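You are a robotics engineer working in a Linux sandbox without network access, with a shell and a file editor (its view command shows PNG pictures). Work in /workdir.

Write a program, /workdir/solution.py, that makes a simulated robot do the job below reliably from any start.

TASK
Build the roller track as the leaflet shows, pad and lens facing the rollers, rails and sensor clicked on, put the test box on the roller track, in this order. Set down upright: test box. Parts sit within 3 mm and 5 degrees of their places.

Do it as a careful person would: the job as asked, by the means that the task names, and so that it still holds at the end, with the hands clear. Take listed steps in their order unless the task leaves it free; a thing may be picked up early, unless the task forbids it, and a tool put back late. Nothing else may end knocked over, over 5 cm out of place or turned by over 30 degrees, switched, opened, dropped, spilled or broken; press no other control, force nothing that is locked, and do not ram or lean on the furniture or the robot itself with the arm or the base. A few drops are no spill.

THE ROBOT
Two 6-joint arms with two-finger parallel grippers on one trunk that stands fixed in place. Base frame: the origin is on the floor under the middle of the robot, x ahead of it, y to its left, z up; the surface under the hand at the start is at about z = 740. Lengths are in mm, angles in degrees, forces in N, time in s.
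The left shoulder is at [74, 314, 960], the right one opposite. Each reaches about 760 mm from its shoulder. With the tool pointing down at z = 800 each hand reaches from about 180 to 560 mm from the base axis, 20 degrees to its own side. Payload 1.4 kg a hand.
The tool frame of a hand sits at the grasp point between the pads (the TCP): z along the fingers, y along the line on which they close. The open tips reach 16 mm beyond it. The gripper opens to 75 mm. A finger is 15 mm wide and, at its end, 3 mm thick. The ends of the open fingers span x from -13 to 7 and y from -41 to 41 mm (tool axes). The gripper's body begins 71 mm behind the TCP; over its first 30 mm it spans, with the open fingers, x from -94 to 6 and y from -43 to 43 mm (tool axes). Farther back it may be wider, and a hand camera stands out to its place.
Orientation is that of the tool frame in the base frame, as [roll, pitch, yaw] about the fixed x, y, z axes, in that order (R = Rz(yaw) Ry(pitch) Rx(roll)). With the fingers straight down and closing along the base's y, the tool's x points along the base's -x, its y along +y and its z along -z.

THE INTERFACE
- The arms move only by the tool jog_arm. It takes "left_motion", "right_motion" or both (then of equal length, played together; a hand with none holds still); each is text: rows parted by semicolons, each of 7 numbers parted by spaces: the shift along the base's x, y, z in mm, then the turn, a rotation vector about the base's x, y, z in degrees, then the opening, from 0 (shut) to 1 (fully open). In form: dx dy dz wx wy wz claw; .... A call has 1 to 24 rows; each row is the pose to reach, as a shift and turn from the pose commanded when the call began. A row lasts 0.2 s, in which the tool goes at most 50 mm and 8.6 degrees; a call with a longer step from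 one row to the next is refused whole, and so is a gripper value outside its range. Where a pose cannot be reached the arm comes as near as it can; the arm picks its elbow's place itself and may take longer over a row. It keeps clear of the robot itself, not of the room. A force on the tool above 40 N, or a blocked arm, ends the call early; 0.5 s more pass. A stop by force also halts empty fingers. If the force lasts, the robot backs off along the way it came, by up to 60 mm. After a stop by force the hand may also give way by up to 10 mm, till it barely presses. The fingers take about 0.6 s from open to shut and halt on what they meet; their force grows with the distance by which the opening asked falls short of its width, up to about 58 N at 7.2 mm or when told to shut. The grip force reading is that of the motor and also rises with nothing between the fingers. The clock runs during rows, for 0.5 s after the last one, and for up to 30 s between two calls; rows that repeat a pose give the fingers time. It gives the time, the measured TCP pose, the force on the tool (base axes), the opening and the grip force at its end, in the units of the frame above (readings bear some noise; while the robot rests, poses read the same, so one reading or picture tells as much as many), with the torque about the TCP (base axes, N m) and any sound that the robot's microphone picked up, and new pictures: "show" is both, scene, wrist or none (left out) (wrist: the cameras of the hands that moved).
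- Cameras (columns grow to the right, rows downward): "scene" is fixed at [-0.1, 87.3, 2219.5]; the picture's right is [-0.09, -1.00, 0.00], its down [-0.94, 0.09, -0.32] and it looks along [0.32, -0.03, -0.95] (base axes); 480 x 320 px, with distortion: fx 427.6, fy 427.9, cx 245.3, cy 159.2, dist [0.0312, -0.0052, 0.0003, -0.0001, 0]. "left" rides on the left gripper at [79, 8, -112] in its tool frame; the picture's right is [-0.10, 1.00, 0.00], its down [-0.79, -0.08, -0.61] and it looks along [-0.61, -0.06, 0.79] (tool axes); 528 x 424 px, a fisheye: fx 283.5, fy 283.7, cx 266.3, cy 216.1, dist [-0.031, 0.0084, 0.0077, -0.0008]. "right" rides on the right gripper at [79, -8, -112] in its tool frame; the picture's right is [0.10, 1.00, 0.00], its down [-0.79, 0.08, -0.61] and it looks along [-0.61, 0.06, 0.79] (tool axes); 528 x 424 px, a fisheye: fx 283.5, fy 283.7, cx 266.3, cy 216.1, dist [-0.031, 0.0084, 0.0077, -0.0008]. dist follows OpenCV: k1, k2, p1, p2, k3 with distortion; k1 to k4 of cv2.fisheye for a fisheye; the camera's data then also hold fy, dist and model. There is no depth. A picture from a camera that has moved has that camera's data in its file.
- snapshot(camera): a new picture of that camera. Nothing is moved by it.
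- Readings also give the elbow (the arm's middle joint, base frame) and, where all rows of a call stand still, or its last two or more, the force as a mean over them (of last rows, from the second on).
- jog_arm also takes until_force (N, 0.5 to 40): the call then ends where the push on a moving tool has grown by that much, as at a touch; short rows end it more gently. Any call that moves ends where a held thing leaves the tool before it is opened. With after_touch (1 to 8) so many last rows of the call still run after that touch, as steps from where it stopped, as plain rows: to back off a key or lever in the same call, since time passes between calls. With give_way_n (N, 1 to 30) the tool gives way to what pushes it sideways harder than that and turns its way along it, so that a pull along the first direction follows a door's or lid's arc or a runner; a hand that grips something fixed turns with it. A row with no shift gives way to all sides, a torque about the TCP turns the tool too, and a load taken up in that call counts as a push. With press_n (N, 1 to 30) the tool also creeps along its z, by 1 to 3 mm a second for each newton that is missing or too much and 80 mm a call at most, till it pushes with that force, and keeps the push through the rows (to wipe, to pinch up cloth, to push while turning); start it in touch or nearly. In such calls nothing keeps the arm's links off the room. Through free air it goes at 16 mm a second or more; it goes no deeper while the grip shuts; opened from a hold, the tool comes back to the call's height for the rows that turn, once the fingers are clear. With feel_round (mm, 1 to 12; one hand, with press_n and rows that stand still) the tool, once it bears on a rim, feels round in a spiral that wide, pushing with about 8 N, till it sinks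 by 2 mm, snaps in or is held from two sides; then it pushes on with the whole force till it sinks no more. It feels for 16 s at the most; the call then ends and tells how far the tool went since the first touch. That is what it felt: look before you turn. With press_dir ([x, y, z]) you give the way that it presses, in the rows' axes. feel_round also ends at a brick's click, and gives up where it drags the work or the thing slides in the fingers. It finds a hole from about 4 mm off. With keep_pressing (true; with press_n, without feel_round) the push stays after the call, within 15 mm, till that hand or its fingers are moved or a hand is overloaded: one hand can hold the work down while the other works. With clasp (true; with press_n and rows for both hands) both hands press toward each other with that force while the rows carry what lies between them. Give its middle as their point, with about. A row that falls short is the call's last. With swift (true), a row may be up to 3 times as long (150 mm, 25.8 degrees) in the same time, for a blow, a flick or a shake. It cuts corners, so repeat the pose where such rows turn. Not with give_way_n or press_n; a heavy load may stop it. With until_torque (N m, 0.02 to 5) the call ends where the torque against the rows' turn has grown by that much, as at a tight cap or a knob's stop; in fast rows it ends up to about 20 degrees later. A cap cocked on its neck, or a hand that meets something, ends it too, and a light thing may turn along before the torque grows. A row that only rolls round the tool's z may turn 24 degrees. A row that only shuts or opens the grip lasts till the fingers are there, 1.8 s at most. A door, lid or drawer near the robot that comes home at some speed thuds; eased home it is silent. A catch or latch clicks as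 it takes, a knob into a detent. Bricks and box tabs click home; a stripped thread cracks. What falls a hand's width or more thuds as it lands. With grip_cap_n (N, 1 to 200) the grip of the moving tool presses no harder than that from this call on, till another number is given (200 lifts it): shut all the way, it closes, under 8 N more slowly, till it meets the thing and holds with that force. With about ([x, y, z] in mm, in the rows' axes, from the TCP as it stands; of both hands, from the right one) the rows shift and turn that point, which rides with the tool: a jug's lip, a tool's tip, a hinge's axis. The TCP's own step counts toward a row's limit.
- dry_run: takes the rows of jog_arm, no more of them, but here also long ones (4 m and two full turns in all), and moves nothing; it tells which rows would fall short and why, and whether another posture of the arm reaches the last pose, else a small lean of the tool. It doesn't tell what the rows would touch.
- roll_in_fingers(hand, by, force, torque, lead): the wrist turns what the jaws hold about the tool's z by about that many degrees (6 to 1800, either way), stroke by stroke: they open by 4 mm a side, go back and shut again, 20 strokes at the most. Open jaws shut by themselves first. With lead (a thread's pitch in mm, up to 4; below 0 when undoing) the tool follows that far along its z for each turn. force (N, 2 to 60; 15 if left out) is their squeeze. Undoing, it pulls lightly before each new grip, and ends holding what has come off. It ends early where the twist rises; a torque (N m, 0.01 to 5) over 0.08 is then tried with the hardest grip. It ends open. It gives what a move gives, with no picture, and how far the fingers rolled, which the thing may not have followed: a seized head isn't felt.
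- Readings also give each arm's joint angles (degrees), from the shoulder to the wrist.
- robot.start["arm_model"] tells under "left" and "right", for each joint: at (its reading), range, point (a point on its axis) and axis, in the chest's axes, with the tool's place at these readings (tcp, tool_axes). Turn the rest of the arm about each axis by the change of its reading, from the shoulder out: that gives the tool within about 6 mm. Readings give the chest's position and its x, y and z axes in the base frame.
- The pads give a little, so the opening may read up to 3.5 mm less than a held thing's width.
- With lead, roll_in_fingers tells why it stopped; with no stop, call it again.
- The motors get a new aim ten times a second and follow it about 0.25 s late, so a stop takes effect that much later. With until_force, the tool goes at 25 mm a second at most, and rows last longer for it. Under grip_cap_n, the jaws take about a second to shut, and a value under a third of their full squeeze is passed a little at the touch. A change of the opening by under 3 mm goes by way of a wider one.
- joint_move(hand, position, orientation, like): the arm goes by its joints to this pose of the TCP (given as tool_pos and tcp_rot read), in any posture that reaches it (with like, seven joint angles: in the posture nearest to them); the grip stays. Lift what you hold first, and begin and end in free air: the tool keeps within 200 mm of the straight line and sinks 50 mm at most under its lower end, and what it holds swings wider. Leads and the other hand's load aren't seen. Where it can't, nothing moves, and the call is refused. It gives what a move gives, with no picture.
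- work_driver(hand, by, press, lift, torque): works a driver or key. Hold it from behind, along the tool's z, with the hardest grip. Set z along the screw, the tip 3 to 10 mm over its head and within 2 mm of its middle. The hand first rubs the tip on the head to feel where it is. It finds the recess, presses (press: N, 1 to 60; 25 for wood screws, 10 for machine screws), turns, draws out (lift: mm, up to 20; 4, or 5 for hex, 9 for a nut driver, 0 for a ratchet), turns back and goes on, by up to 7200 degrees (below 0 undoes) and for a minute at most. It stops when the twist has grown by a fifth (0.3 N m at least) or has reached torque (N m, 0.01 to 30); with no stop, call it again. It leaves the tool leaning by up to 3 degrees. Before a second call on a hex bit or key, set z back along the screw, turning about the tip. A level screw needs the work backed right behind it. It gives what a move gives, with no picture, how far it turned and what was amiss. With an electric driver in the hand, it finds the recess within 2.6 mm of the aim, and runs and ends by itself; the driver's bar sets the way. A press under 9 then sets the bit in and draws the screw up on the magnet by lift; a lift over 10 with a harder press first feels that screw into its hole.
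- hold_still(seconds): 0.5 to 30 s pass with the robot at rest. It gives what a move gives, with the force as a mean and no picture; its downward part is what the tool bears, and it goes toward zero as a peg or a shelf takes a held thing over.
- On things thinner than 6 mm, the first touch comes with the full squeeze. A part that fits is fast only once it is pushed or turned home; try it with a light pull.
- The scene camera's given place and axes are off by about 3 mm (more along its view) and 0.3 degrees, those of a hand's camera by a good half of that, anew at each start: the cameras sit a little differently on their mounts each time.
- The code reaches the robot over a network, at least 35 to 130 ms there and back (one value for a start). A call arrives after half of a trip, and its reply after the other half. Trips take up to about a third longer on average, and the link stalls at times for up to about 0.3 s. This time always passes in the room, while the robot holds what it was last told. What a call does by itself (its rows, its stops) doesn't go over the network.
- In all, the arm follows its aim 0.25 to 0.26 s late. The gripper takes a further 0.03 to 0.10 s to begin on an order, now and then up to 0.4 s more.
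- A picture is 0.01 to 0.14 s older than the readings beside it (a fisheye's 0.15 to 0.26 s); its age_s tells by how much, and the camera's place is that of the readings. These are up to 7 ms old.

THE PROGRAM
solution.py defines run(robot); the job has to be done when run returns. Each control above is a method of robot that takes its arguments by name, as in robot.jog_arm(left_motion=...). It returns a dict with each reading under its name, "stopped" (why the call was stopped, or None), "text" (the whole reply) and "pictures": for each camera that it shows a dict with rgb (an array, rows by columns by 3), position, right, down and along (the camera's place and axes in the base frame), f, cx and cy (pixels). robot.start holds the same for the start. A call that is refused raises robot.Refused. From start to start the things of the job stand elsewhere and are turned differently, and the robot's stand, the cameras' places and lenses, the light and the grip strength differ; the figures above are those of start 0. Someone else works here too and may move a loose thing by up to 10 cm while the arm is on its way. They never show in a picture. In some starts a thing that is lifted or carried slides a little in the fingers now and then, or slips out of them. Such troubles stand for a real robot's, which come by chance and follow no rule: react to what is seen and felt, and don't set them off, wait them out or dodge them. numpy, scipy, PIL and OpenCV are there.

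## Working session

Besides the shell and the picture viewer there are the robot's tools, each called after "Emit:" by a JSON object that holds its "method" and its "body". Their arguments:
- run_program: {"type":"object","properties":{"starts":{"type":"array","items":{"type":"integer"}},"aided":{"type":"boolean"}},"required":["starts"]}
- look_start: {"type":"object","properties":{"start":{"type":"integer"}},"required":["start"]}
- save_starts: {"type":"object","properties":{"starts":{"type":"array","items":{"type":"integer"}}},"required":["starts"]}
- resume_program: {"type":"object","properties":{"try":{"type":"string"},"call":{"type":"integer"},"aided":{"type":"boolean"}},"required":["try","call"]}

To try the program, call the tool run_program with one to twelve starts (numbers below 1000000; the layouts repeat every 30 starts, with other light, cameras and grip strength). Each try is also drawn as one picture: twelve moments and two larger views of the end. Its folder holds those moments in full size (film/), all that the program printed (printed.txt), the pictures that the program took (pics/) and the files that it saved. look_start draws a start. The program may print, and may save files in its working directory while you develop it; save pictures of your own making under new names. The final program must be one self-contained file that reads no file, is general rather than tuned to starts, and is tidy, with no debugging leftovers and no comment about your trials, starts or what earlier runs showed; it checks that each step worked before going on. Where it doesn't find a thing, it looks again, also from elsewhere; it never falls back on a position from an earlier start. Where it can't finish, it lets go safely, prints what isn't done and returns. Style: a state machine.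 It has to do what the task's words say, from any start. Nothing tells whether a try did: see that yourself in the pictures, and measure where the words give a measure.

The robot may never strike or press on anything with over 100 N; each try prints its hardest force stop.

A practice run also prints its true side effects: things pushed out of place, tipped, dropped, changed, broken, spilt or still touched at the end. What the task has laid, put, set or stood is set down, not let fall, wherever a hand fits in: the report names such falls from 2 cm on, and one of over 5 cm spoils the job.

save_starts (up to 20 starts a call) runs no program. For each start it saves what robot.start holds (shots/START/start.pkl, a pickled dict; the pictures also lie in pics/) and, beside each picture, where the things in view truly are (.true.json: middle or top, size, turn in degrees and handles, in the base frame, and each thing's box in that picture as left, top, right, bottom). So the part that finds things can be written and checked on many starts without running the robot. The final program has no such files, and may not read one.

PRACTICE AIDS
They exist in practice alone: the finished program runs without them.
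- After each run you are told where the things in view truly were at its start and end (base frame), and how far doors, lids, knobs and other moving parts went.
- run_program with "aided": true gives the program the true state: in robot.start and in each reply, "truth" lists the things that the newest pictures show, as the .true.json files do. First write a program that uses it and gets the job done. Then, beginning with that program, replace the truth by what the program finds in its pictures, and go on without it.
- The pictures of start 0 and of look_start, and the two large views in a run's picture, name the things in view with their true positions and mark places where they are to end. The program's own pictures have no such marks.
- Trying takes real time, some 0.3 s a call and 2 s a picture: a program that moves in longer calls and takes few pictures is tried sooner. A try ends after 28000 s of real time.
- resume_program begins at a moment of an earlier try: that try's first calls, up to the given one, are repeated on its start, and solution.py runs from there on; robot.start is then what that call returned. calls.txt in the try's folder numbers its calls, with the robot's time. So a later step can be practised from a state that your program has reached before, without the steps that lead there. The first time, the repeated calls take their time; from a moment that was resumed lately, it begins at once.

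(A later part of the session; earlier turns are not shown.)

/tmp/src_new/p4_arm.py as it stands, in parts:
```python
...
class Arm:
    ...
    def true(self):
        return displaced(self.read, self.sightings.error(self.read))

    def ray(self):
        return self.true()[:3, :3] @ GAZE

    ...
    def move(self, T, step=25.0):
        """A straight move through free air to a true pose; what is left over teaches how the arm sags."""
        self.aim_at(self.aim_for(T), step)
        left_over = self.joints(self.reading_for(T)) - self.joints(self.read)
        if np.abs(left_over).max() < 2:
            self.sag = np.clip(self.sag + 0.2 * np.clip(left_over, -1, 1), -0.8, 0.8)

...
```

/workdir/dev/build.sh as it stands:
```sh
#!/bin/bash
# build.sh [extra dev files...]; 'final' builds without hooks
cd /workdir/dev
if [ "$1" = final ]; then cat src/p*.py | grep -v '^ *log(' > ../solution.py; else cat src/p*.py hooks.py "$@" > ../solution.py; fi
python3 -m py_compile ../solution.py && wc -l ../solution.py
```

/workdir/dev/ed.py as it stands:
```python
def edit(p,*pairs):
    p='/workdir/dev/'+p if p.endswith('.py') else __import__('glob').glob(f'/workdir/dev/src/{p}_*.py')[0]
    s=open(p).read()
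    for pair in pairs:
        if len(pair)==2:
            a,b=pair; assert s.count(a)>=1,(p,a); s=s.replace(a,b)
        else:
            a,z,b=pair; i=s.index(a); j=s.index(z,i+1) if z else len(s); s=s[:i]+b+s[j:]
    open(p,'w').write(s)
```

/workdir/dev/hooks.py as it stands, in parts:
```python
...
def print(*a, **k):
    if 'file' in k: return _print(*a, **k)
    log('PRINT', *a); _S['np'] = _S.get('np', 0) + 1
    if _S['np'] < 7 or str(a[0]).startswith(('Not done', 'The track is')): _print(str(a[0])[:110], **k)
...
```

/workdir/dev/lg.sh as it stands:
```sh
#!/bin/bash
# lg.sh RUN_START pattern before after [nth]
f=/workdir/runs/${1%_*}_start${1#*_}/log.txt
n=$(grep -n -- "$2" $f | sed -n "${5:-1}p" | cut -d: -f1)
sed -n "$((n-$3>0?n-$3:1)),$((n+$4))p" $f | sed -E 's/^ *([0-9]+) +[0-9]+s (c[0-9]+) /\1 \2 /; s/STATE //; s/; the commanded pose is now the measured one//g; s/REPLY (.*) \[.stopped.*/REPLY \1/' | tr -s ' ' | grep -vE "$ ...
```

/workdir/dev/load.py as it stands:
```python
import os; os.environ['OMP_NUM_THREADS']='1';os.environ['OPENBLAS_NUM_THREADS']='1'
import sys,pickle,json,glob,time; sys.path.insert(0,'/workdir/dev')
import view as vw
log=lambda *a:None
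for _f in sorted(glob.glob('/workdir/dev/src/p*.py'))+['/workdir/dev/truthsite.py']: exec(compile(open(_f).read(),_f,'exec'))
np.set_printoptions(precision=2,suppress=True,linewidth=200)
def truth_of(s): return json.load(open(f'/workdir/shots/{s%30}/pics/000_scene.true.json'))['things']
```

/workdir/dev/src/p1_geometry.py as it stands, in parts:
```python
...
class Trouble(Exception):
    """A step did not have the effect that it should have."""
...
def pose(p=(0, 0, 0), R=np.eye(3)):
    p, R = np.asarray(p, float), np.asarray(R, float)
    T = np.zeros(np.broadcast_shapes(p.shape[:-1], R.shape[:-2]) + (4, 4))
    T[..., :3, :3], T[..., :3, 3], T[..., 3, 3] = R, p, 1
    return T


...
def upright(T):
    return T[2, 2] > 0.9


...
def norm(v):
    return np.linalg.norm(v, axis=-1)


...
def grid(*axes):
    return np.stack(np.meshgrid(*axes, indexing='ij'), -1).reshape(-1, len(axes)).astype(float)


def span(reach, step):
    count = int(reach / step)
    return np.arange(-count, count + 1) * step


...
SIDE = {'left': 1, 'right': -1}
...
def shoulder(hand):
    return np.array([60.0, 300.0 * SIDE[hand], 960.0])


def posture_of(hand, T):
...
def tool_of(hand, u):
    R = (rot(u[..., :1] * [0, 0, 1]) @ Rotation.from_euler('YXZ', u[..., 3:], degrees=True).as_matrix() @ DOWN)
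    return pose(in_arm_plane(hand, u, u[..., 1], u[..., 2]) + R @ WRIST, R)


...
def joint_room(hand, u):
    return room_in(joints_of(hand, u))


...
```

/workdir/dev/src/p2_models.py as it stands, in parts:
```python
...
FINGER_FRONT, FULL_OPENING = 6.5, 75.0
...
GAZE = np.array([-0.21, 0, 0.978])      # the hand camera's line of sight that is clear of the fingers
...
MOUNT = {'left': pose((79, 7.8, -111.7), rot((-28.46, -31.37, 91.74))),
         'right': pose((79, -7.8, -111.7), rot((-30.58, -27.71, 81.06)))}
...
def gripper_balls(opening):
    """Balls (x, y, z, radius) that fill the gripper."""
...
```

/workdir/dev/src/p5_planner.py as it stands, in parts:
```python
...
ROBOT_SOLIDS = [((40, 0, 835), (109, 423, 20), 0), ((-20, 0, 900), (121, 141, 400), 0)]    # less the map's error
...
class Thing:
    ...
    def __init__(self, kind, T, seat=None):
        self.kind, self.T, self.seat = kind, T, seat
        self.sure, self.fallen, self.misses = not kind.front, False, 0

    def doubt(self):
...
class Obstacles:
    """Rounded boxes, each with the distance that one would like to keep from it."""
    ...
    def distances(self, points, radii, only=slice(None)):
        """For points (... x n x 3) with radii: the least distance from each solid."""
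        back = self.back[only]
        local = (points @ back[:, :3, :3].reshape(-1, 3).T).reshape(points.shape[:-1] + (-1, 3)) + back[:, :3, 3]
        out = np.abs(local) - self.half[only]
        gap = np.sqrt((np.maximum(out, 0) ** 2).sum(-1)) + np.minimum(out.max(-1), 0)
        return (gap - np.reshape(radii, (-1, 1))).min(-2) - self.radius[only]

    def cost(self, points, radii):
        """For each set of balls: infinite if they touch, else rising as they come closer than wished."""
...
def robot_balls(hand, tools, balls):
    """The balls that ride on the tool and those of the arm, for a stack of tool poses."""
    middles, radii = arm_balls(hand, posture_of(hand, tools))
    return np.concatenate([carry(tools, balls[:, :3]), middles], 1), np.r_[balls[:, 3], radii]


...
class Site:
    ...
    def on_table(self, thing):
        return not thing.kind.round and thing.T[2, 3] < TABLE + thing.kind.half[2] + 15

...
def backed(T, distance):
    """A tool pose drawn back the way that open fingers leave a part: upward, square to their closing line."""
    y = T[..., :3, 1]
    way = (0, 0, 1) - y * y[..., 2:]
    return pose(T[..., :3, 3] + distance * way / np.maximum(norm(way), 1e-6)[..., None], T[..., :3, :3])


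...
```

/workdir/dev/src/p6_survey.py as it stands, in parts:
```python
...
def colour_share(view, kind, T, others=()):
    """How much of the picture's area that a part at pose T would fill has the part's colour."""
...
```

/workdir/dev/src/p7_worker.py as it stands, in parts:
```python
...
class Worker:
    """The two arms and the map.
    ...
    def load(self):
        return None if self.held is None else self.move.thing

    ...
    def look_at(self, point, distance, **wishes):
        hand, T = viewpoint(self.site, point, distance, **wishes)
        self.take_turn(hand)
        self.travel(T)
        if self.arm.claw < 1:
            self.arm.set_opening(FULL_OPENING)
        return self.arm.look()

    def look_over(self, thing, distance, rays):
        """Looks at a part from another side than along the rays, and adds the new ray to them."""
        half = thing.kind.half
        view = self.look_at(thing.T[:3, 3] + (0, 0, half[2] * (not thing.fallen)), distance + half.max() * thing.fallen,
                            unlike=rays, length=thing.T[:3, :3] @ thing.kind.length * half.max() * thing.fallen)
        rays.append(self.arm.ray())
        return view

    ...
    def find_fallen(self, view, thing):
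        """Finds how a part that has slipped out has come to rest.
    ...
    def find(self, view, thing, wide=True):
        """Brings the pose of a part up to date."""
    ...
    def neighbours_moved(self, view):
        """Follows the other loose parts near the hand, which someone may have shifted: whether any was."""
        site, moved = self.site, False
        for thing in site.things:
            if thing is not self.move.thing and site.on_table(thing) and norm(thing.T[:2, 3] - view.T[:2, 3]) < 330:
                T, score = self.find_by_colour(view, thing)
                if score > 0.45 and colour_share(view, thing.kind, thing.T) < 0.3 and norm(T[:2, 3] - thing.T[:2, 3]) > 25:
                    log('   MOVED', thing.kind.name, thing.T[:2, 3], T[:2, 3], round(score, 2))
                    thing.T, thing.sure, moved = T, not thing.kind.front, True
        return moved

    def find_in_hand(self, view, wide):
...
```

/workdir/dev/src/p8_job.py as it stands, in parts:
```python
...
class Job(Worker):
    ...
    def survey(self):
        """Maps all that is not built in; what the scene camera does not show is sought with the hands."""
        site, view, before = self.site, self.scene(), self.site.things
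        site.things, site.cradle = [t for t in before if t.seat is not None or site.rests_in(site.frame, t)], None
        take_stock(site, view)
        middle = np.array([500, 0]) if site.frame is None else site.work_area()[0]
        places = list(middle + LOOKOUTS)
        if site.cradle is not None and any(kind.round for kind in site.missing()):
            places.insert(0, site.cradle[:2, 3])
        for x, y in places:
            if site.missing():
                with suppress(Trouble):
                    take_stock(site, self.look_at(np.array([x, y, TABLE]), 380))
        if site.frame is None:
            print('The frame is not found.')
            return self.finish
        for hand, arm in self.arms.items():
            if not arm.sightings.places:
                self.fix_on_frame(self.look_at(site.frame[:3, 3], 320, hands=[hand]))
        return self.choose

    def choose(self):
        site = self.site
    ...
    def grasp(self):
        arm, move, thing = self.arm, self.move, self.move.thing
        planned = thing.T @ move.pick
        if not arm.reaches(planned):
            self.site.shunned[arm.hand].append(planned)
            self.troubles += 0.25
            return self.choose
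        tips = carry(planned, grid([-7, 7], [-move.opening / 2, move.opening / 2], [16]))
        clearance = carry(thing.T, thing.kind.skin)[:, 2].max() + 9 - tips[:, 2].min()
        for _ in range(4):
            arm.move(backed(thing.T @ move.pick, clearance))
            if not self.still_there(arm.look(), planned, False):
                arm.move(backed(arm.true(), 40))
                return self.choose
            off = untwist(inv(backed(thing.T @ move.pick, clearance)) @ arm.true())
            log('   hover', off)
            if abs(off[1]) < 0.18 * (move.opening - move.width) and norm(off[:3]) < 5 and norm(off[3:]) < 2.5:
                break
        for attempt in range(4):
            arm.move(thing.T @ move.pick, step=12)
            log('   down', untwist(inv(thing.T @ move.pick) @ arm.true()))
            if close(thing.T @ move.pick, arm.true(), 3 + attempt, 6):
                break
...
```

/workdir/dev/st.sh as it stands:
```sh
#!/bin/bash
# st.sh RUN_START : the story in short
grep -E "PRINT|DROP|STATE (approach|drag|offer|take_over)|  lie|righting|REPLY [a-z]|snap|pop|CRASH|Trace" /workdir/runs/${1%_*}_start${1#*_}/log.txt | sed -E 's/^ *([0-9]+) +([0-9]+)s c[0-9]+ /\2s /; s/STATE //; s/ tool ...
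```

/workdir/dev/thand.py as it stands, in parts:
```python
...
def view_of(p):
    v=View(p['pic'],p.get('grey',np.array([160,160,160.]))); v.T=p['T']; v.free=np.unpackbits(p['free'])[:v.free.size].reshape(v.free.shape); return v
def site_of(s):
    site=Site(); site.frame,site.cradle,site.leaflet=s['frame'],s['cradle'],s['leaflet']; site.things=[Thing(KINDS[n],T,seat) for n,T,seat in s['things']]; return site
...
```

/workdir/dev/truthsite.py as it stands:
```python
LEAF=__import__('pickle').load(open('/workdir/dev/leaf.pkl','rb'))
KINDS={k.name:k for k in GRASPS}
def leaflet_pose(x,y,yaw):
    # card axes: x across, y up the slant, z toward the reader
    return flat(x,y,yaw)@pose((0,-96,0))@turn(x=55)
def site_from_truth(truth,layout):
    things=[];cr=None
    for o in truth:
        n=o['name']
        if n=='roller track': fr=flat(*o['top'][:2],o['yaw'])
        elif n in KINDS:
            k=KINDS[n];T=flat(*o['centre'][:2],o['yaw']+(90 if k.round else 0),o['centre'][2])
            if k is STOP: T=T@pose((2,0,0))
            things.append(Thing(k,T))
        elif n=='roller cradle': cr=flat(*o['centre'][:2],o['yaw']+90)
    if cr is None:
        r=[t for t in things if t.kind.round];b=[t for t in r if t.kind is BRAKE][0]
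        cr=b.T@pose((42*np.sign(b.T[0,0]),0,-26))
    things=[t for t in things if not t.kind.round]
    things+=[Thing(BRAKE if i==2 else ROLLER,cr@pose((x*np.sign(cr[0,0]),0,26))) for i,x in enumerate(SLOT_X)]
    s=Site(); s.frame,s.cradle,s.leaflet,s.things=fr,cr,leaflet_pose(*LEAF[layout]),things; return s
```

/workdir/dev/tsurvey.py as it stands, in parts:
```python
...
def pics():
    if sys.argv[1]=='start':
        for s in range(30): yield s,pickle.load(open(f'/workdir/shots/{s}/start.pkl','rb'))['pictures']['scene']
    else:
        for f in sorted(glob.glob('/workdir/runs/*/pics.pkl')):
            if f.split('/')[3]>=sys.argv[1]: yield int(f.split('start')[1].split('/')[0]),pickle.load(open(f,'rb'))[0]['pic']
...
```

```bash
cd /workdir/dev; ./lg.sh 029_30035 'STATE approach test box' 0 32 2 | cut -c1-150; echo ...; ./lg.sh 029_30035 'grip is 0.0' 14 1 1;  echo ...; ./lg.sh 029_30035 'grip is 0.0' 10 1 2
```

```text
910 c337 p65 approach test box right seat [ 457.9 -328.8 775. ] [456.8 -84.9 831. ] tool [ 0.2 0.2 -1. ] [-0. 0.3 -1. ] grasp [ 0. 0. 19.] [ 0.3 0. -1
919 c341 p66 fit n2802 0.78 of 1179 [ 3.5 -2.9 -2.2 -0.3 -0.3 -0.5]
919 c341 p66 colour 0.56 [0. 0.] 0
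919 c341 p66 fit n336 0.85 of 140 [-0. 0. -0.6 -0.2 0.2 0. ]
919 c341 p66 fit n336 0.85 of 140 [-0. 0. -0.6 -0.2 0.2 0. ]
919 c341 p66 colour brown 1.0 806
919 c341 p66 colour blue 0.98 573
919 c341 p66 colour orange 0.0 142
919 c341 p66 MOVED photo sensor [ 603.5 -533. ] [ 616.5 -508. ] 0.6
919 c341 p66 choose
919 c341 p66 inspect
926 c345 p67 colour 0.55 [-12. -25.] -30
926 c345 p67 fit n412 0.39 of 113 [-20.9 -24.1 0.3 -0.1 0. -1. ]
926 c345 p67 fit n412 0.72 of 123 [-0.1 0.3 -2. 0.5 0.1 -5.2]
926 c345 p67 fit n412 0.72 of 123 [ -0.1 0.4 -1.9 0.5 0.1 -26.6]
926 c345 p67 fit n412 0.39 of 109 [-8.5 0.7 -1.7 -0.1 -0.3 5.6]
926 c345 p67 fit n412 0.53 of 122 [-1.4 2.2 2.3 -0.1 1.1 14.9]
926 c345 p67 fit n412 0.72 of 123 [-0. -0. -2. 0.5 0.1 -0.3]
926 c345 p67 fit n412 0.53 of 122 [-1.4 1.9 2.5 -0.2 1. -0.9]
926 c345 p67 fit n412 0.78 of 150 [ 0. -0.2 -2.2 0.5 -0. -0.6]
926 c345 p67 fit n412 0.52 of 150 [-2.3 1.2 0.2 0.6 -0.1 -0.9]
926 c345 p67 facing [0.22 0.03 1.07 0.02]
926 c345 p67 colour orange 0.84 160
926 c345 p67 choose
926 c345 p67 TROUBLES 0
926 c345 p67 approach test box right seat [ 457.8 -328.8 775. ] [456.8 -84.9 831. ] tool [ 0.2 0.2 -1. ] [-0. 0.3 -1. ] grasp [ 0. 0. 19.] [ 0.3 0. -1
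933 c348 p68 fit n2802 0.78 of 1177 [ 2.8 -2.2 -2.1 -0.3 -0.4 -0.5]
933 c348 p68 colour 0.57 [0. 0.] 0
933 c348 p68 fit n336 0.85 of 145 [ 0.1 0. -0.7 -0.2 0.2 0. ]
933 c348 p68 fit n336 0.85 of 145 [ 0.1 0. -0.7 -0.2 0.2 0. ]
933 c348 p68 colour brown 0.99 808
933 c348 p68 colour blue 0.98 573
933 c348 p68 colour orange 0.0 150
...
116 c47 p9 fit n744 0.87 of 300 [-0.8 -2.7 -0.5 0. -0.2 -0.1]
116 c47 p9 colour blue 1.0 374
116 c47 p9 grasp
116 c48 p9 choose
116 c48 p9 righting 107.80236132172062
116 c48 p9 approach guide rail right via [ 207.2 -162.4 747. ] [380. 0. 950.] tool [-0.1 0.6 -0.8] [ 0. 0.8 -0.6] grasp [100. 12. 0.] [-0.6 -0.8 0. ]
135 c51 p10 fit n744 0.86 of 366 [-2.7 4.9 -2.6 -0.2 -0. -0.3]
135 c51 p10 colour blue 1.0 622
135 c51 p10 colour blue 0.69 622
135 c51 p10 grasp
139 c55 p11 fit n744 0.83 of 193 [ 0.3 1.1 -0.8 0. -0.1 0.3]
139 c55 p11 colour blue 1.0 622
139 c55 p11 hover [-1. 1. -1.6 0.1 0.2 0. ]
141 c56 p11 down [ 0.4 1.1 0.9 -0.1 0.1 0.3]
143 c58 p11 PRINT grasp: the grip is 0.0 mm wide, not 26
143 c58 p11 recover
...
296 c115 p22 colour 0.71 [ 2. 12.] 1
296 c115 p22 fit n744 0.86 of 446 [ 1.4 -0.2 -0.5 -0.1 0.2 0.4]
296 c115 p22 fit n744 0.86 of 446 [ -0.6 -12.2 -0.6 -0.1 0.2 -0.6]
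296 c115 p22 colour blue 1.0 536
296 c115 p22 grasp
302 c119 p23 fit n2802 0.72 of 806 [-0.4 1.2 -1.2 0. -0.1 -0.1]
302 c119 p23 fit n744 0.85 of 455 [ 0. -0.2 -0.2 -0.2 0.5 -0.1]
302 c119 p23 colour blue 1.0 549
302 c119 p23 hover [ 0. -0.8 0.4 0.5 0. 0.2]
305 c120 p23 down [-0.2 -0.9 -0. 0. 0.2 0. ]
307 c122 p23 PRINT grasp: the grip is 0.0 mm wide, not 14
307 c122 p23 recover
```

```bash
cd /workdir/dev; cat > /tmp/e.py <<'EOF'
from ed import edit
edit('p5',
('''        self.sure, self.fallen, self.misses = not kind.front, False, 0
''','''        self.sure, self.fallen, self.misses, self.shifts = not kind.front, False, 0, 0
'''))
edit('p7',
('''                if score > 0.45 and colour_share(view, thing.kind, thing.T) < 0.3 and norm(T[:2, 3] - thing.T[:2, 3]) > 25:
''','''                far = norm(T[:2, 3] - thing.T[:2, 3]) > 25 * (1 + thing.shifts)
                if far and score > 0.45 and colour_share(view, thing.kind, thing.T) < 0.3:
'''),
('''                    thing.T, thing.sure, moved = T, not thing.kind.front, True
''','''                    thing.T, thing.sure, moved = T, not thing.kind.front, True
                    thing.shifts += 1
'''),
('''            if thing is not self.move.thing and site.on_table(thing) and norm''','''            if thing is not self.move.thing and site.on_table(thing) and upright(thing.T) and norm'''))
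edit('p8',
('''            return self.choose
        return self.grasp if move.width else self.drag
''','''            return self.replan
        return self.grasp if move.width else self.drag

    def replan(self):
        """The planned grasp does not suit after all. That counts as a small trouble, so that it cannot go on for ever."""
        self.troubles += 0.2
        return self.choose
'''),
('''            self.troubles += 0.25
            return self.choose
''','''            return self.replan
'''),
('''                arm.move(backed(arm.true(), 40))
                return self.choose
''','''                arm.move(backed(arm.true(), 40))
                return self.replan
'''))
EOF
PYTHONPATH=. python3 /tmp/e.py; ./st.sh 029_30041 | head -90; ./st.sh 029_30007 | head -50
```

```text
82s p4 approach guide rail left seat [312.3 -9.7 753.] [579.3 7.4 811.]
116s p6 PRINT grasp: the grip is 0.0 mm wide, not 14
160s p7 lie [-1. -0.1 0.] [280.4 -1.1 747.] 1.42 1.40
166s p7 righting 50.55164144284913
166s p7 approach guide rail left via [280.4 -1.1 747.] [300. 0. 950.]
207s p9 offer
226s p10 approach guide rail right via [299.6 1.7 945.7] [299.6 1.7 945.7]
266s p13 take_over
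278s p13 DROP guide rail 35.666599325650374
284s p13 PRINT bring: dropped guide rail
332s p14 lie [0. 0. 1.] [262.4 42.4 753.] 1.42 1.38
339s p14 approach guide rail right seat [377.3 -67.7 753.] [579.3 7.4 811.]
382s p16 DROP guide rail 47.57629229273873
388s p16 PRINT bring: dropped guide rail
422s p17 lie [0. 0. 1.] [378.3 -66.4 753.] 1.47 1.37
422s p17 approach end stop right seat [537.7 10.9 771.] [512.6 -153.7 799.]
461s p19 DROP end stop 29.232897928259725
467s p19 PRINT bring: dropped end stop
523s p20 lie [-1. -0.1 0.1] [530.2 -5.8 750.8] 1.48 1.38
598s p21 lie [-1. -0.1 0.1] [529.9 -6.1 750.8] 1.48 1.44
655s p22 lie [-1. -0.1 0.1] [529.7 -5.8 750.8] 1.48 1.37
728s p23 lie [-1. -0.1 0.1] [530.4 -6.1 750.8] 1.45 1.32
787s p24 lie [-1. -0.1 0.1] [530.3 -6.3 750.8] 1.48 1.44
787s p24 righting 250.0
789s p24 approach end stop left via [530.3 -6.3 750.8] [504.3 8.7 750.8]
831s p25 drag
893s p28 lie [-1. -0.1 0.1] [510.5 7.9 750.8] 1.48 1.44
954s p29 lie [-1. -0.1 0.1] [511.5 7.9 750.8] 1.39 1.37
1016s p30 lie [-1. -0.1 0.1] [510.3 8.2 750.8] 1.48 1.39
1081s p31 lie [-1. -0.1 0.1] [510.3 7.5 750.8] 1.47 1.43
1083s p31 righting 83.53751994210194
1083s p31 approach end stop left via [510.3 7.5 750.8] [380. 0. 950.]
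1130s p33 offer
1140s p34 approach end stop right via [378. 3.1 939.7] [378. 3.1 939.7]
1163s p36 take_over
1232s p38 lie [0. 0. 1.] [365.8 -293.6 771.] 1.71 1.62
1275s p39 lie [0. -0. -1.] [367. -293.4 769.6] 1.37 1.30
1322s p40 lie [0. 0. 1.] [365.7 -293.7 771.] 1.55 1.46
1373s p41 lie [0. 0. 1.] [367.6 -292.8 771.] 1.47 1.37
1425s p42 lie [0. -0. -1.] [367.7 -294. 771.5] 1.58 1.57
1428s p42 approach end stop right via [367.7 -294. 771.5] [362.3 -292.7 773.7]
1523s p46 lie [-0.5 0.8 0.] [361.5 -294.1 746.8] 1.49 1.44
1579s p47 lie [-0.5 0.9 0.] [362.5 -294. 746.8] 1.64 1.43
1585s p47 righting 44.80195850951685
1585s p47 approach end stop right via [362.5 -294. 746.8] [300. 0. 950.]
1617s p49 PRINT grasp: the end stop is not where it was
1668s p52 lie [-0.5 0.9 0.] [338.8 -363.5 746.8] 1.58 1.45
1714s p53 lie [-0.5 0.9 0.] [338.6 -362.7 746.8] 1.63 1.42
1719s p53 righting 44.920892391204255
1719s p53 approach end stop right via [338.6 -362.7 746.8] [300. 0. 950.]
1757s p55 offer
1766s p56 approach end stop left via [296.2 -4.2 944.3] [296.2 -4.2 944.3]
1789s p58 take_over
1852s p60 lie [0. 0. 1.] [313.8 467.6 771.] 1.39 1.29
1906s p61 lie [0. 0. 1.] [318.2 465.2 771.] 1.48 1.38
1956s p62 lie [0. 0. 1.] [312.1 464.2 771.] 1.62 1.39
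1956s p62 approach photo sensor right seat [535.8 -285.5 765.] [612.4 -55.5 823.]
2001s p64 DROP photo sensor 46.80908402791026
2006s p64 PRINT bring: dropped photo sensor
2030s p65 lie [0.9 -0.4 0.] [558.7 -288.8 748.7] 1.38 1.15
2043s p65 approach photo sensor right via [558.7 -288.8 748.7] [362.3 -342.7 748.7]
2116s p69 lie [0.5 0.9 0.] [358.5 -339.8 748.7] 1.43 1.17
2120s p69 approach photo sensor right via [358.5 -339.8 748.7] [412.3 -442.7 765.]
2173s p73 REPLY stopped in row 4 (right hand): the held thing left the tool; the commanded pose is now the measured one ['heard: t
2173s p73 PRINT set_down: the right arm stopped: stopped in row 4 (right hand): the held thing left the tool; the commanded pose i
2203s p74 lie [1. -0. 0.] [573.4 -526.6 750.6] 1.44 1.25
2218s p74 approach photo sensor right via [573.4 -526.6 750.6] [362.3 -342.7 750.6]
2299s p78 lie [-0.5 -0.9 0.] [358.5 -342.4 750.6] 1.67 1.46
2305s p78 approach photo sensor right via [358.5 -342.4 750.6] [462.3 -342.7 765.]
2380s p82 lie [0. 0. 1.] [463.4 -335. 765.] 1.45 1.35
2413s p83 lie [0. 0. 1.] [462.8 -336.9 765.] 1.51 1.30
2413s p83 approach test box right seat [590.3 -445.7 775.] [512.3 7.3 831.]
2440s p85 DROP test box 37.80973538540223
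2446s p85 PRINT bring: dropped test box
2503s p86 lie [0. 0. 1.] [601.4 -442.1 775.] 1.72 1.67
2566s p87 lie [0. 0. 1.] [602. -437.4 775.] 1.43 1.26
2566s p87 PRINT There is no way to place the track roller.
2588s p87 PRINT Not done: track roller, track roller, track roller, track roller, track roller, track roller, brake roller, guide 
84s p4 approach guide rail left seat [323.7 104.1 753.] [572.7 107.9 811.]
111s p6 DROP guide rail 65.65320696793442
116s p6 PRINT bring: dropped guide rail
162s p7 lie [-1. -0.2 0.] [325.4 103.7 747.] 1.44 1.44
176s p7 righting 48.75093312586284
176s p7 approach guide rail right via [325.4 103.7 747.] [380. 0. 950.]
225s p9 offer
238s p10 approach guide rail left via [379.9 -3.7 945.7] [379.9 -3.7 945.7]
267s p12 take_over
342s p14 lie [0. 0. 1.] [304.2 65.2 753.] 1.40 1.30
343s p14 approach guide rail left seat [378.7 58.1 753.] [572.7 107.9 811.]
388s p17 DROP guide rail 30.213454012347942
393s p17 PRINT bring: dropped guide rail
427s p18 lie [0. 0. 1.] [385. 59.4 753.] 1.48 1.37
428s p18 approach end stop right via [548.7 -182.9 771.] [505.7 -341.9 771.]
473s p20 DROP end stop 49.01648587724427
478s p20 PRINT bring: dropped end stop
524s p21 lie [0. 0. 1.] [539.3 -180.4 771.] 1.53 1.46
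599s p22 lie [0. 0. 1.] [539. -180.5 771.] 1.51 1.47
667s p23 lie [0. 0. 1.] [538.9 -180.8 771.] 1.43 1.33
735s p24 lie [0. 0. 1.] [540.1 -179.2 771.] 1.68 1.49
736s p24 approach photo sensor left seat [510.9 94.7 765.] [605.6 44.8 823.]
847s p29 DROP photo sensor 54.395713378761435
851s p29 PRINT bring: dropped photo sensor
877s p30 lie [-0. -0. -1.] [505.6 95.4 766.1] 1.38 1.17
880s p30 approach photo sensor left via [505.6 95.4 766.1] [305.7 308.1 771.4]
961s p34 lie [0.5 0.9 0.] [308.4 305.4 749.5] 1.42 1.35
1000s p35 lie [0.5 0.9 0.] [308.8 305.5 748.7] 1.70 1.30
1007s p35 approach photo sensor left via [308.8 305.5 748.7] [655.7 208.1 765.]
1089s p39 lie [0. 0. 1.] [651.8 210.1 765.] 1.67 1.36
1090s p39 approach test box right seat [408.7 -218.9 775.] [505.7 108.1 831.]
1124s p41 DROP test box 44.86221814291991
1129s p41 PRINT bring: dropped test box
1175s p42 lie [0. 0. 1.] [388.5 -225.4 775.] 1.45 1.34
1249s p43 lie [0. 0. 1.] [392.5 -227.1 775.] 1.63 1.54
1314s p44 lie [0. 0. 1.] [387. -230. 775.] 1.67 1.40
1314s p44 PRINT There is no way to place the track roller.
1339s p44 PRINT Not done: track roller, track roller, track roller, track roller, track roller, track roller, brake roller, guide 
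```

```bash
cd /workdir/dev; cat > tf3.py <<'EOF'
# tf3.py run_start:pic ... : find_fallen on stored pictures, with the best options
import load
from thand import *
load.ALL=1; L=[]
load.log=lambda *a: L.append(a) if a[0].strip()=='lie' else None
class A:
    def anchor(s,v,T): v.T=T
for a in sys.argv[1:]:
    r,i=a.split(':'); n,st=r.split('_'); p=pickle.load(open(f'/workdir/runs/{n}_start{st}/pics.pkl','rb'))[int(i)]
    s=p['state']; site=site_of(s); v=view_of(p); w=load.Worker.__new__(load.Worker); w.site=site; w.arm=A(); w.arm.mount=p['mount']; w.held=None; w.move=None
    th=site.things[s['target']]; v.T=p.get('T0',p['T']); L.clear(); ray=th.T[:3,3]-v.T[:3,3]
    print(a,th.kind.name,'ray',ray/norm(ray),'in part',ray/norm(ray)@th.T[:3,:3],[(o['centre'],o['yaw'],o['tilt']) for o in p['truth'] if o['name']==th.kind.name])
    try: w.find_fallen(v,th)
    except Trouble as e: print(e); continue
    seen=[]
    for l in sorted(L[:-1],key=lambda l:-float(l[3].split('=')[1])):
        k=tuple(np.round(l[1]))+(round(float(l[3].split()[2]),1),)
        if k not in seen and len(seen)<4: seen.append(k); print('  ',*l[1:])
    print('  ->',*L[-1][1:],th.sure)
EOF
python3 tf3.py 029_30041:38 029_30041:39 029_30041:42 029_30041:20; S=1 python3 pp.py 029_30041:38:raw 029_30041:39:raw 029_30041:42:raw 029_30041:20:raw 029_30041:49:raw 029_30041:86:raw
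```

```text
029_30041:38 end stop ray [ 0.19  0.16 -0.97] in part [ 0.04 -0.24 -0.97] [([360.0, -293.0, 771.0], 120.0, 0)]
   [-0.02 -0.    1.  ] [ 365.79 -293.57  772.75] 0.99 0.84 0.50 0.0 = 1.71
   [ 0.01  0.   -1.  ] [ 366.02 -293.47  772.74] 0.99 0.86 0.50 0.0 = 1.62
   [-0.05 -0.06  1.  ] [ 355.01 -298.65  775.73] 0.85 0.78 0.39 0.0 = 1.52
   [ 0.06  0.05 -1.  ] [ 355.18 -299.43  776.65] 0.85 0.80 0.39 2.7 = 1.38
  -> [0. 0. 1.] [ 365.79 -293.57  771.  ] 1.71 1.62 False
029_30041:39 end stop ray [ 0.1  -0.17 -0.98] in part [-0.2   0.   -0.98] [([360.0, -293.0, 771.0], 120.0, 0)]
   [ 0.01 -0.01 -1.  ] [ 366.98 -293.41  769.56] 1.00 0.85 0.00 0.0 = 1.37
   [-0.01  0.01  1.  ] [ 366.97 -293.39  769.74] 1.00 0.85 -0.33 0.0 = 1.30
   [-0.01  0.    1.  ] [ 366.98 -293.42  769.5 ] 1.00 0.73 -0.50 0.0 = 1.10
   [ 0.01 -0.   -1.  ] [ 366.91 -293.25  769.45] 1.00 0.64 -0.50 0.0 = 0.91
  -> [ 0.01 -0.01 -1.  ] [ 366.98 -293.41  769.56] 1.37 1.30 False
029_30041:42 end stop ray [ 0.36  0.2  -0.91] in part [-0.01 -0.41 -0.91] [([360.0, -293.0, 771.0], 120.0, 0)]
   [ 0.01 -0.03 -1.  ] [ 367.72 -294.02  771.45] 1.00 0.84 0.45 0.0 = 1.58
   [ 0.02 -0.01  1.  ] [ 367.08 -292.51  771.29] 1.00 0.85 0.20 0.0 = 1.57
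   [ 0.02 -0.05 -1.  ] [ 368.32 -294.37  770.56] 1.00 0.77 -0.33 0.0 = 1.12
   [-0.02  0.05  1.  ] [ 368.02 -294.36  771.42] 1.00 0.72 -0.50 0.0 = 1.09
  -> [ 0.01 -0.03 -1.  ] [ 367.72 -294.02  771.45] 1.58 1.57 False
029_30041:20 end stop ray [ 0.61 -0.2  -0.77] in part [ 0.12 -0.26 -0.96] [([522.0, -4.0, 748.0], 5.0, 84)]
   [-0.99 -0.08  0.13] [530.19  -5.79 748.87] 1.00 0.86 0.00 0.0 = 1.48
   [ 0.99  0.08 -0.14] [530.01  -5.77 749.11] 1.00 0.86 0.00 3.0 = 1.38
   [0.16 0.06 0.99] [517.56  -5.7  775.35] 0.96 0.63 0.00 0.0 = 1.12
   [-0.16 -0.06 -0.99] [517.55  -5.7  775.37] 0.96 0.63 0.00 1.2 = 1.07
  -> [-0.99 -0.09  0.12] [530.19  -5.79 750.84] 1.48 1.38 False
```

View /tmp/a.png

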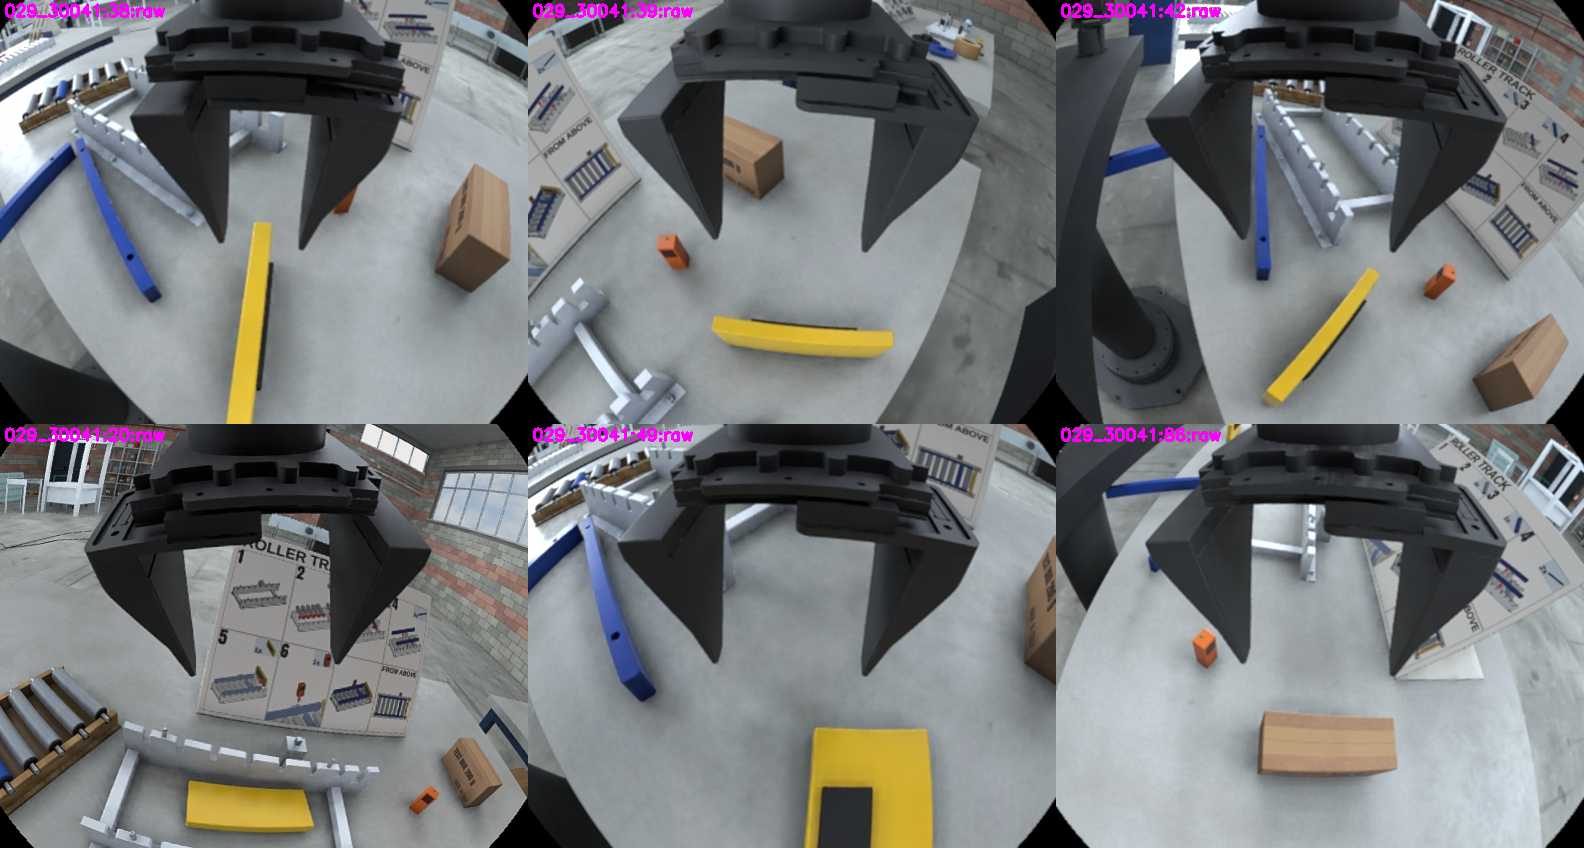

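```bash
cd /workdir/dev; W=260 ./lg.sh 029_30041 'held thing left' 26 3 1 | grep -v colour; S=1 python3 pp.py 029_30041:71:raw 029_30041:72 029_30041:73 ; python3 - <<'EOF'
import pickle
P=pickle.load(open('/workdir/runs/029_start30041/pics.pkl','rb'))
for i in range(70,76): print(i,[(o['centre'],o['yaw'],o['tilt']) for o in P[i]['truth'] if o['name']=='photo sensor'],P[i]['opening'])
EOF
```

```text
1237 c354 p69 lie [0.5 0.9 0. ] [ 358.5 -339.8 748.7] 1.43 1.17
1237 c354 p69 judge
1237 c354 p69 seated [-4.7 0. 0.7 0. 0.1 -0. ]
1237 c354 p69 choose
1237 c354 p69 approach photo sensor right via [ 358.5 -339.8 748.7] [ 412.3 -442.7 765. ] tool [-0.3 -0.5 -0.8] [-0. -0.8 -0.6] grasp [ 0. -10. 12.] [ 0. 0.8 -0.6]
1258 c357 p70 fit n412 0.85 of 273 [-1.9 -2. 5.3 -0.3 -0.5 -0. ]
1258 c357 p70 grasp
1261 c361 p71 fit n412 0.85 of 232 [ 1.3 -0.3 0.6 0.2 -0. -0. ]
1261 c361 p71 hover [ 0.2 1. -0.1 -0.2 0.1 -0.1]
1263 c362 p71 down [-0.7 -0.7 -1.1 0. -0.1 -0. ]
1266 c364 p71 bring
1274 c368 p72 fit n412 0.31 of 159 [ 0.4 -0.1 0.5 -0. -0.7 0. ]
1274 c368 p72 fit n412 0.67 of 181 [ -4.2 -0.6 10. -0. -21.6 -0. ]
1274 c368 p72 feet [ 0.7 23.4 48.7] turn [21.3 0. 0.1]
1274 c368 p72 bring
1279 c371 p73 fit n412 0.67 of 176 [-0.7 0. 1.5 0.2 -2. -0.1]
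1279 c371 p73 fit n412 0.71 of 178 [-0.8 0.1 2.3 0.2 -3.5 -0.2]
1279 c371 p73 feet [ 1.3 3. 45. ] turn [ 2. -0.2 -0. ]
1279 c371 p73 align
1279 c371 p73 set_down
1281 c372 p73 REPLY stopped in row 4 (right hand): the held thing left the tool ['heard: thud']
1281 c372 p73 PRINT set_down: the right arm stopped: stopped in row 4 (right hand): the held thing left the tool
1281 c372 p73 recover
1283 c374 p73 look_again
70 [([349.0, -339.0, 749.0], -30.0, 90)] 42.1
71 [([349.0, -339.0, 749.0], -30.0, 90)] 42.1
72 [([407.0, -454.0, 816.0], -172.0, 25)] 19.9
73 [([406.0, -439.0, 811.0], -142.0, 4)] 19.9
74 [([566.0, -525.0, 751.0], -42.0, 90)] 74.9
75 [([566.0, -525.0, 751.0], -42.0, 90)] 37.9
```

View /tmp/a.png

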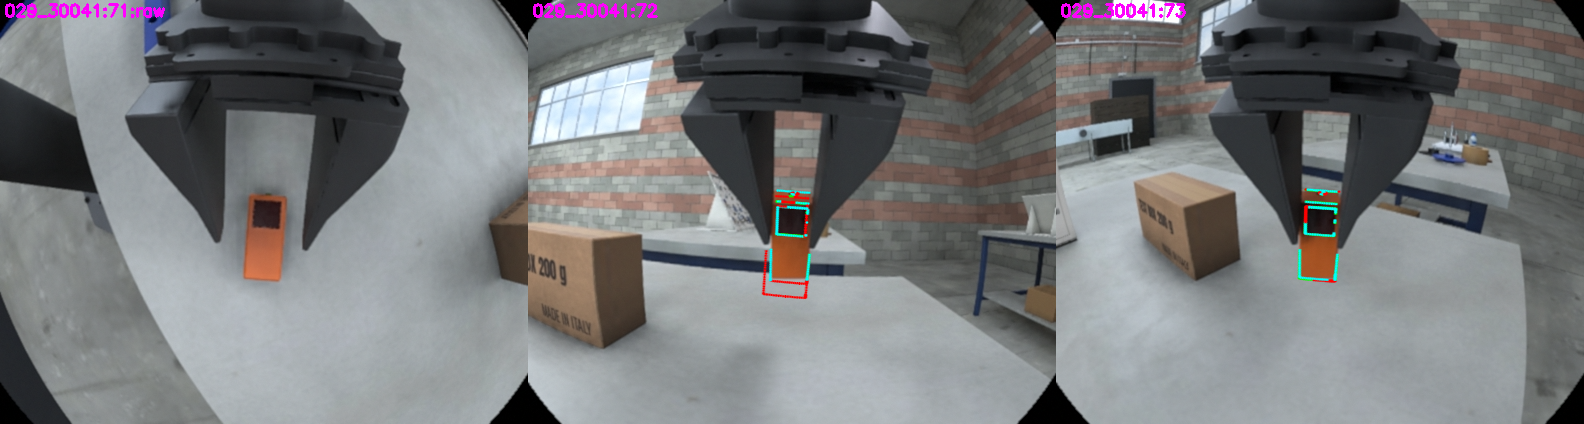

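```bash
cd /workdir/dev; cat > /tmp/e.py <<'EOF'
from ed import edit
edit('p2',
('''        self.turns = [turn''','''        self.marked_faces = [np.trunc(1.01 * points.mean(0) / self.half) for _, points in self.marks]
        self.turns = [turn'''))
edit('p5',
('def viewpoint','def route','''def viewpoint(site, point, distance, hands=tuple(SIDE), unlike=(), length=(0, 0, 0), faces=()):
    """The hand and the tool pose from which a hand camera has a free view of a point.

    The view is steep, or slants onto one of the faces (outward normals). It differs from the rays in unlike,
    and has the length across the picture.
    """
    options, obstacles, trunk = [], site.obstacles(wary=30), Obstacles([(np.eye(4), ROBOT_SOLIDS, 1)])
    wished = -np.array(faces or [(0, 0, 0)]) - (0, 0, 1.2)
    for hand, stretch in product(hands, (1, 1.3, 1.7)):
        toward = point - shoulder(hand)
        azimuth, rolls = np.degrees(np.arctan2(toward[1], toward[0])), span(40 * bool(faces), 20)
        R = tool_of(hand, grid([azimuth], [0], [0], range(-30, 76, 15), rolls, span(100, 20)))[:, :3, :3]
        rays = R @ GAZE
        eyes = point - stretch * distance * rays
        tools = pose(eyes - R @ MOUNT[hand][:3, 3], R)
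        u, lines = posture_of(hand, tools), np.linspace(point + np.outer((-1, 0, 1), length), eyes[:, None], 12, axis=2)
        costs = (60 * (stretch - (rays @ wished.T / norm(wished)).max(1)) + 20 * (trunk.distances(lines, 15).min(-1) < 0).sum(1)
                 + sum(30 * np.exp(-(norm(rays - ray) / 0.3) ** 2) for ray in unlike) + np.abs(R[..., 0] @ length) / 10
                 + np.maximum(20 - joint_room(hand, u), 0) ** 2 / 10 + np.abs(u[:, 5]) / 50
                 + obstacles.cost(*robot_balls(hand, tools, gripper_balls(FULL_OPENING))))
        options += [(cost, hand, T) for cost, T, room in zip(costs, tools, joint_room(hand, u)) if room > 3 and cost < np.inf]
    if not options:
        raise Trouble('there is no place to look from')
    return min(options, key=lambda option: option[0])[1:]


'''))
edit('p7',
('    def look_over','    def hiders','''    def look_over(self, thing, distance, rays, faces=()):
        """Looks at a part, or at one of its faces, from another side than along the rays, and adds the new ray to them."""
        kind, R, middle = thing.kind, thing.T[:3, :3], thing.T[:3, 3]
        if thing.fallen:
            view = self.look_at(middle, distance + kind.half.max(), unlike=rays, length=R @ (kind.length * kind.half),
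                                faces=[R @ face for face in faces])
        else:
            view = self.look_at(middle + (0, 0, kind.half[2]), distance, unlike=rays)
        rays.append(self.arm.ray())
        return view

'''))
edit('p8',
('self.find(self.look_over(thing, 190, rays), thing)','self.find(self.look_over(thing, 190, rays, thing.kind.marked_faces), thing)'))
EOF
PYTHONPATH=. python3 /tmp/e.py; ./build.sh slip.py
```

```text
2577 ../solution.py
```

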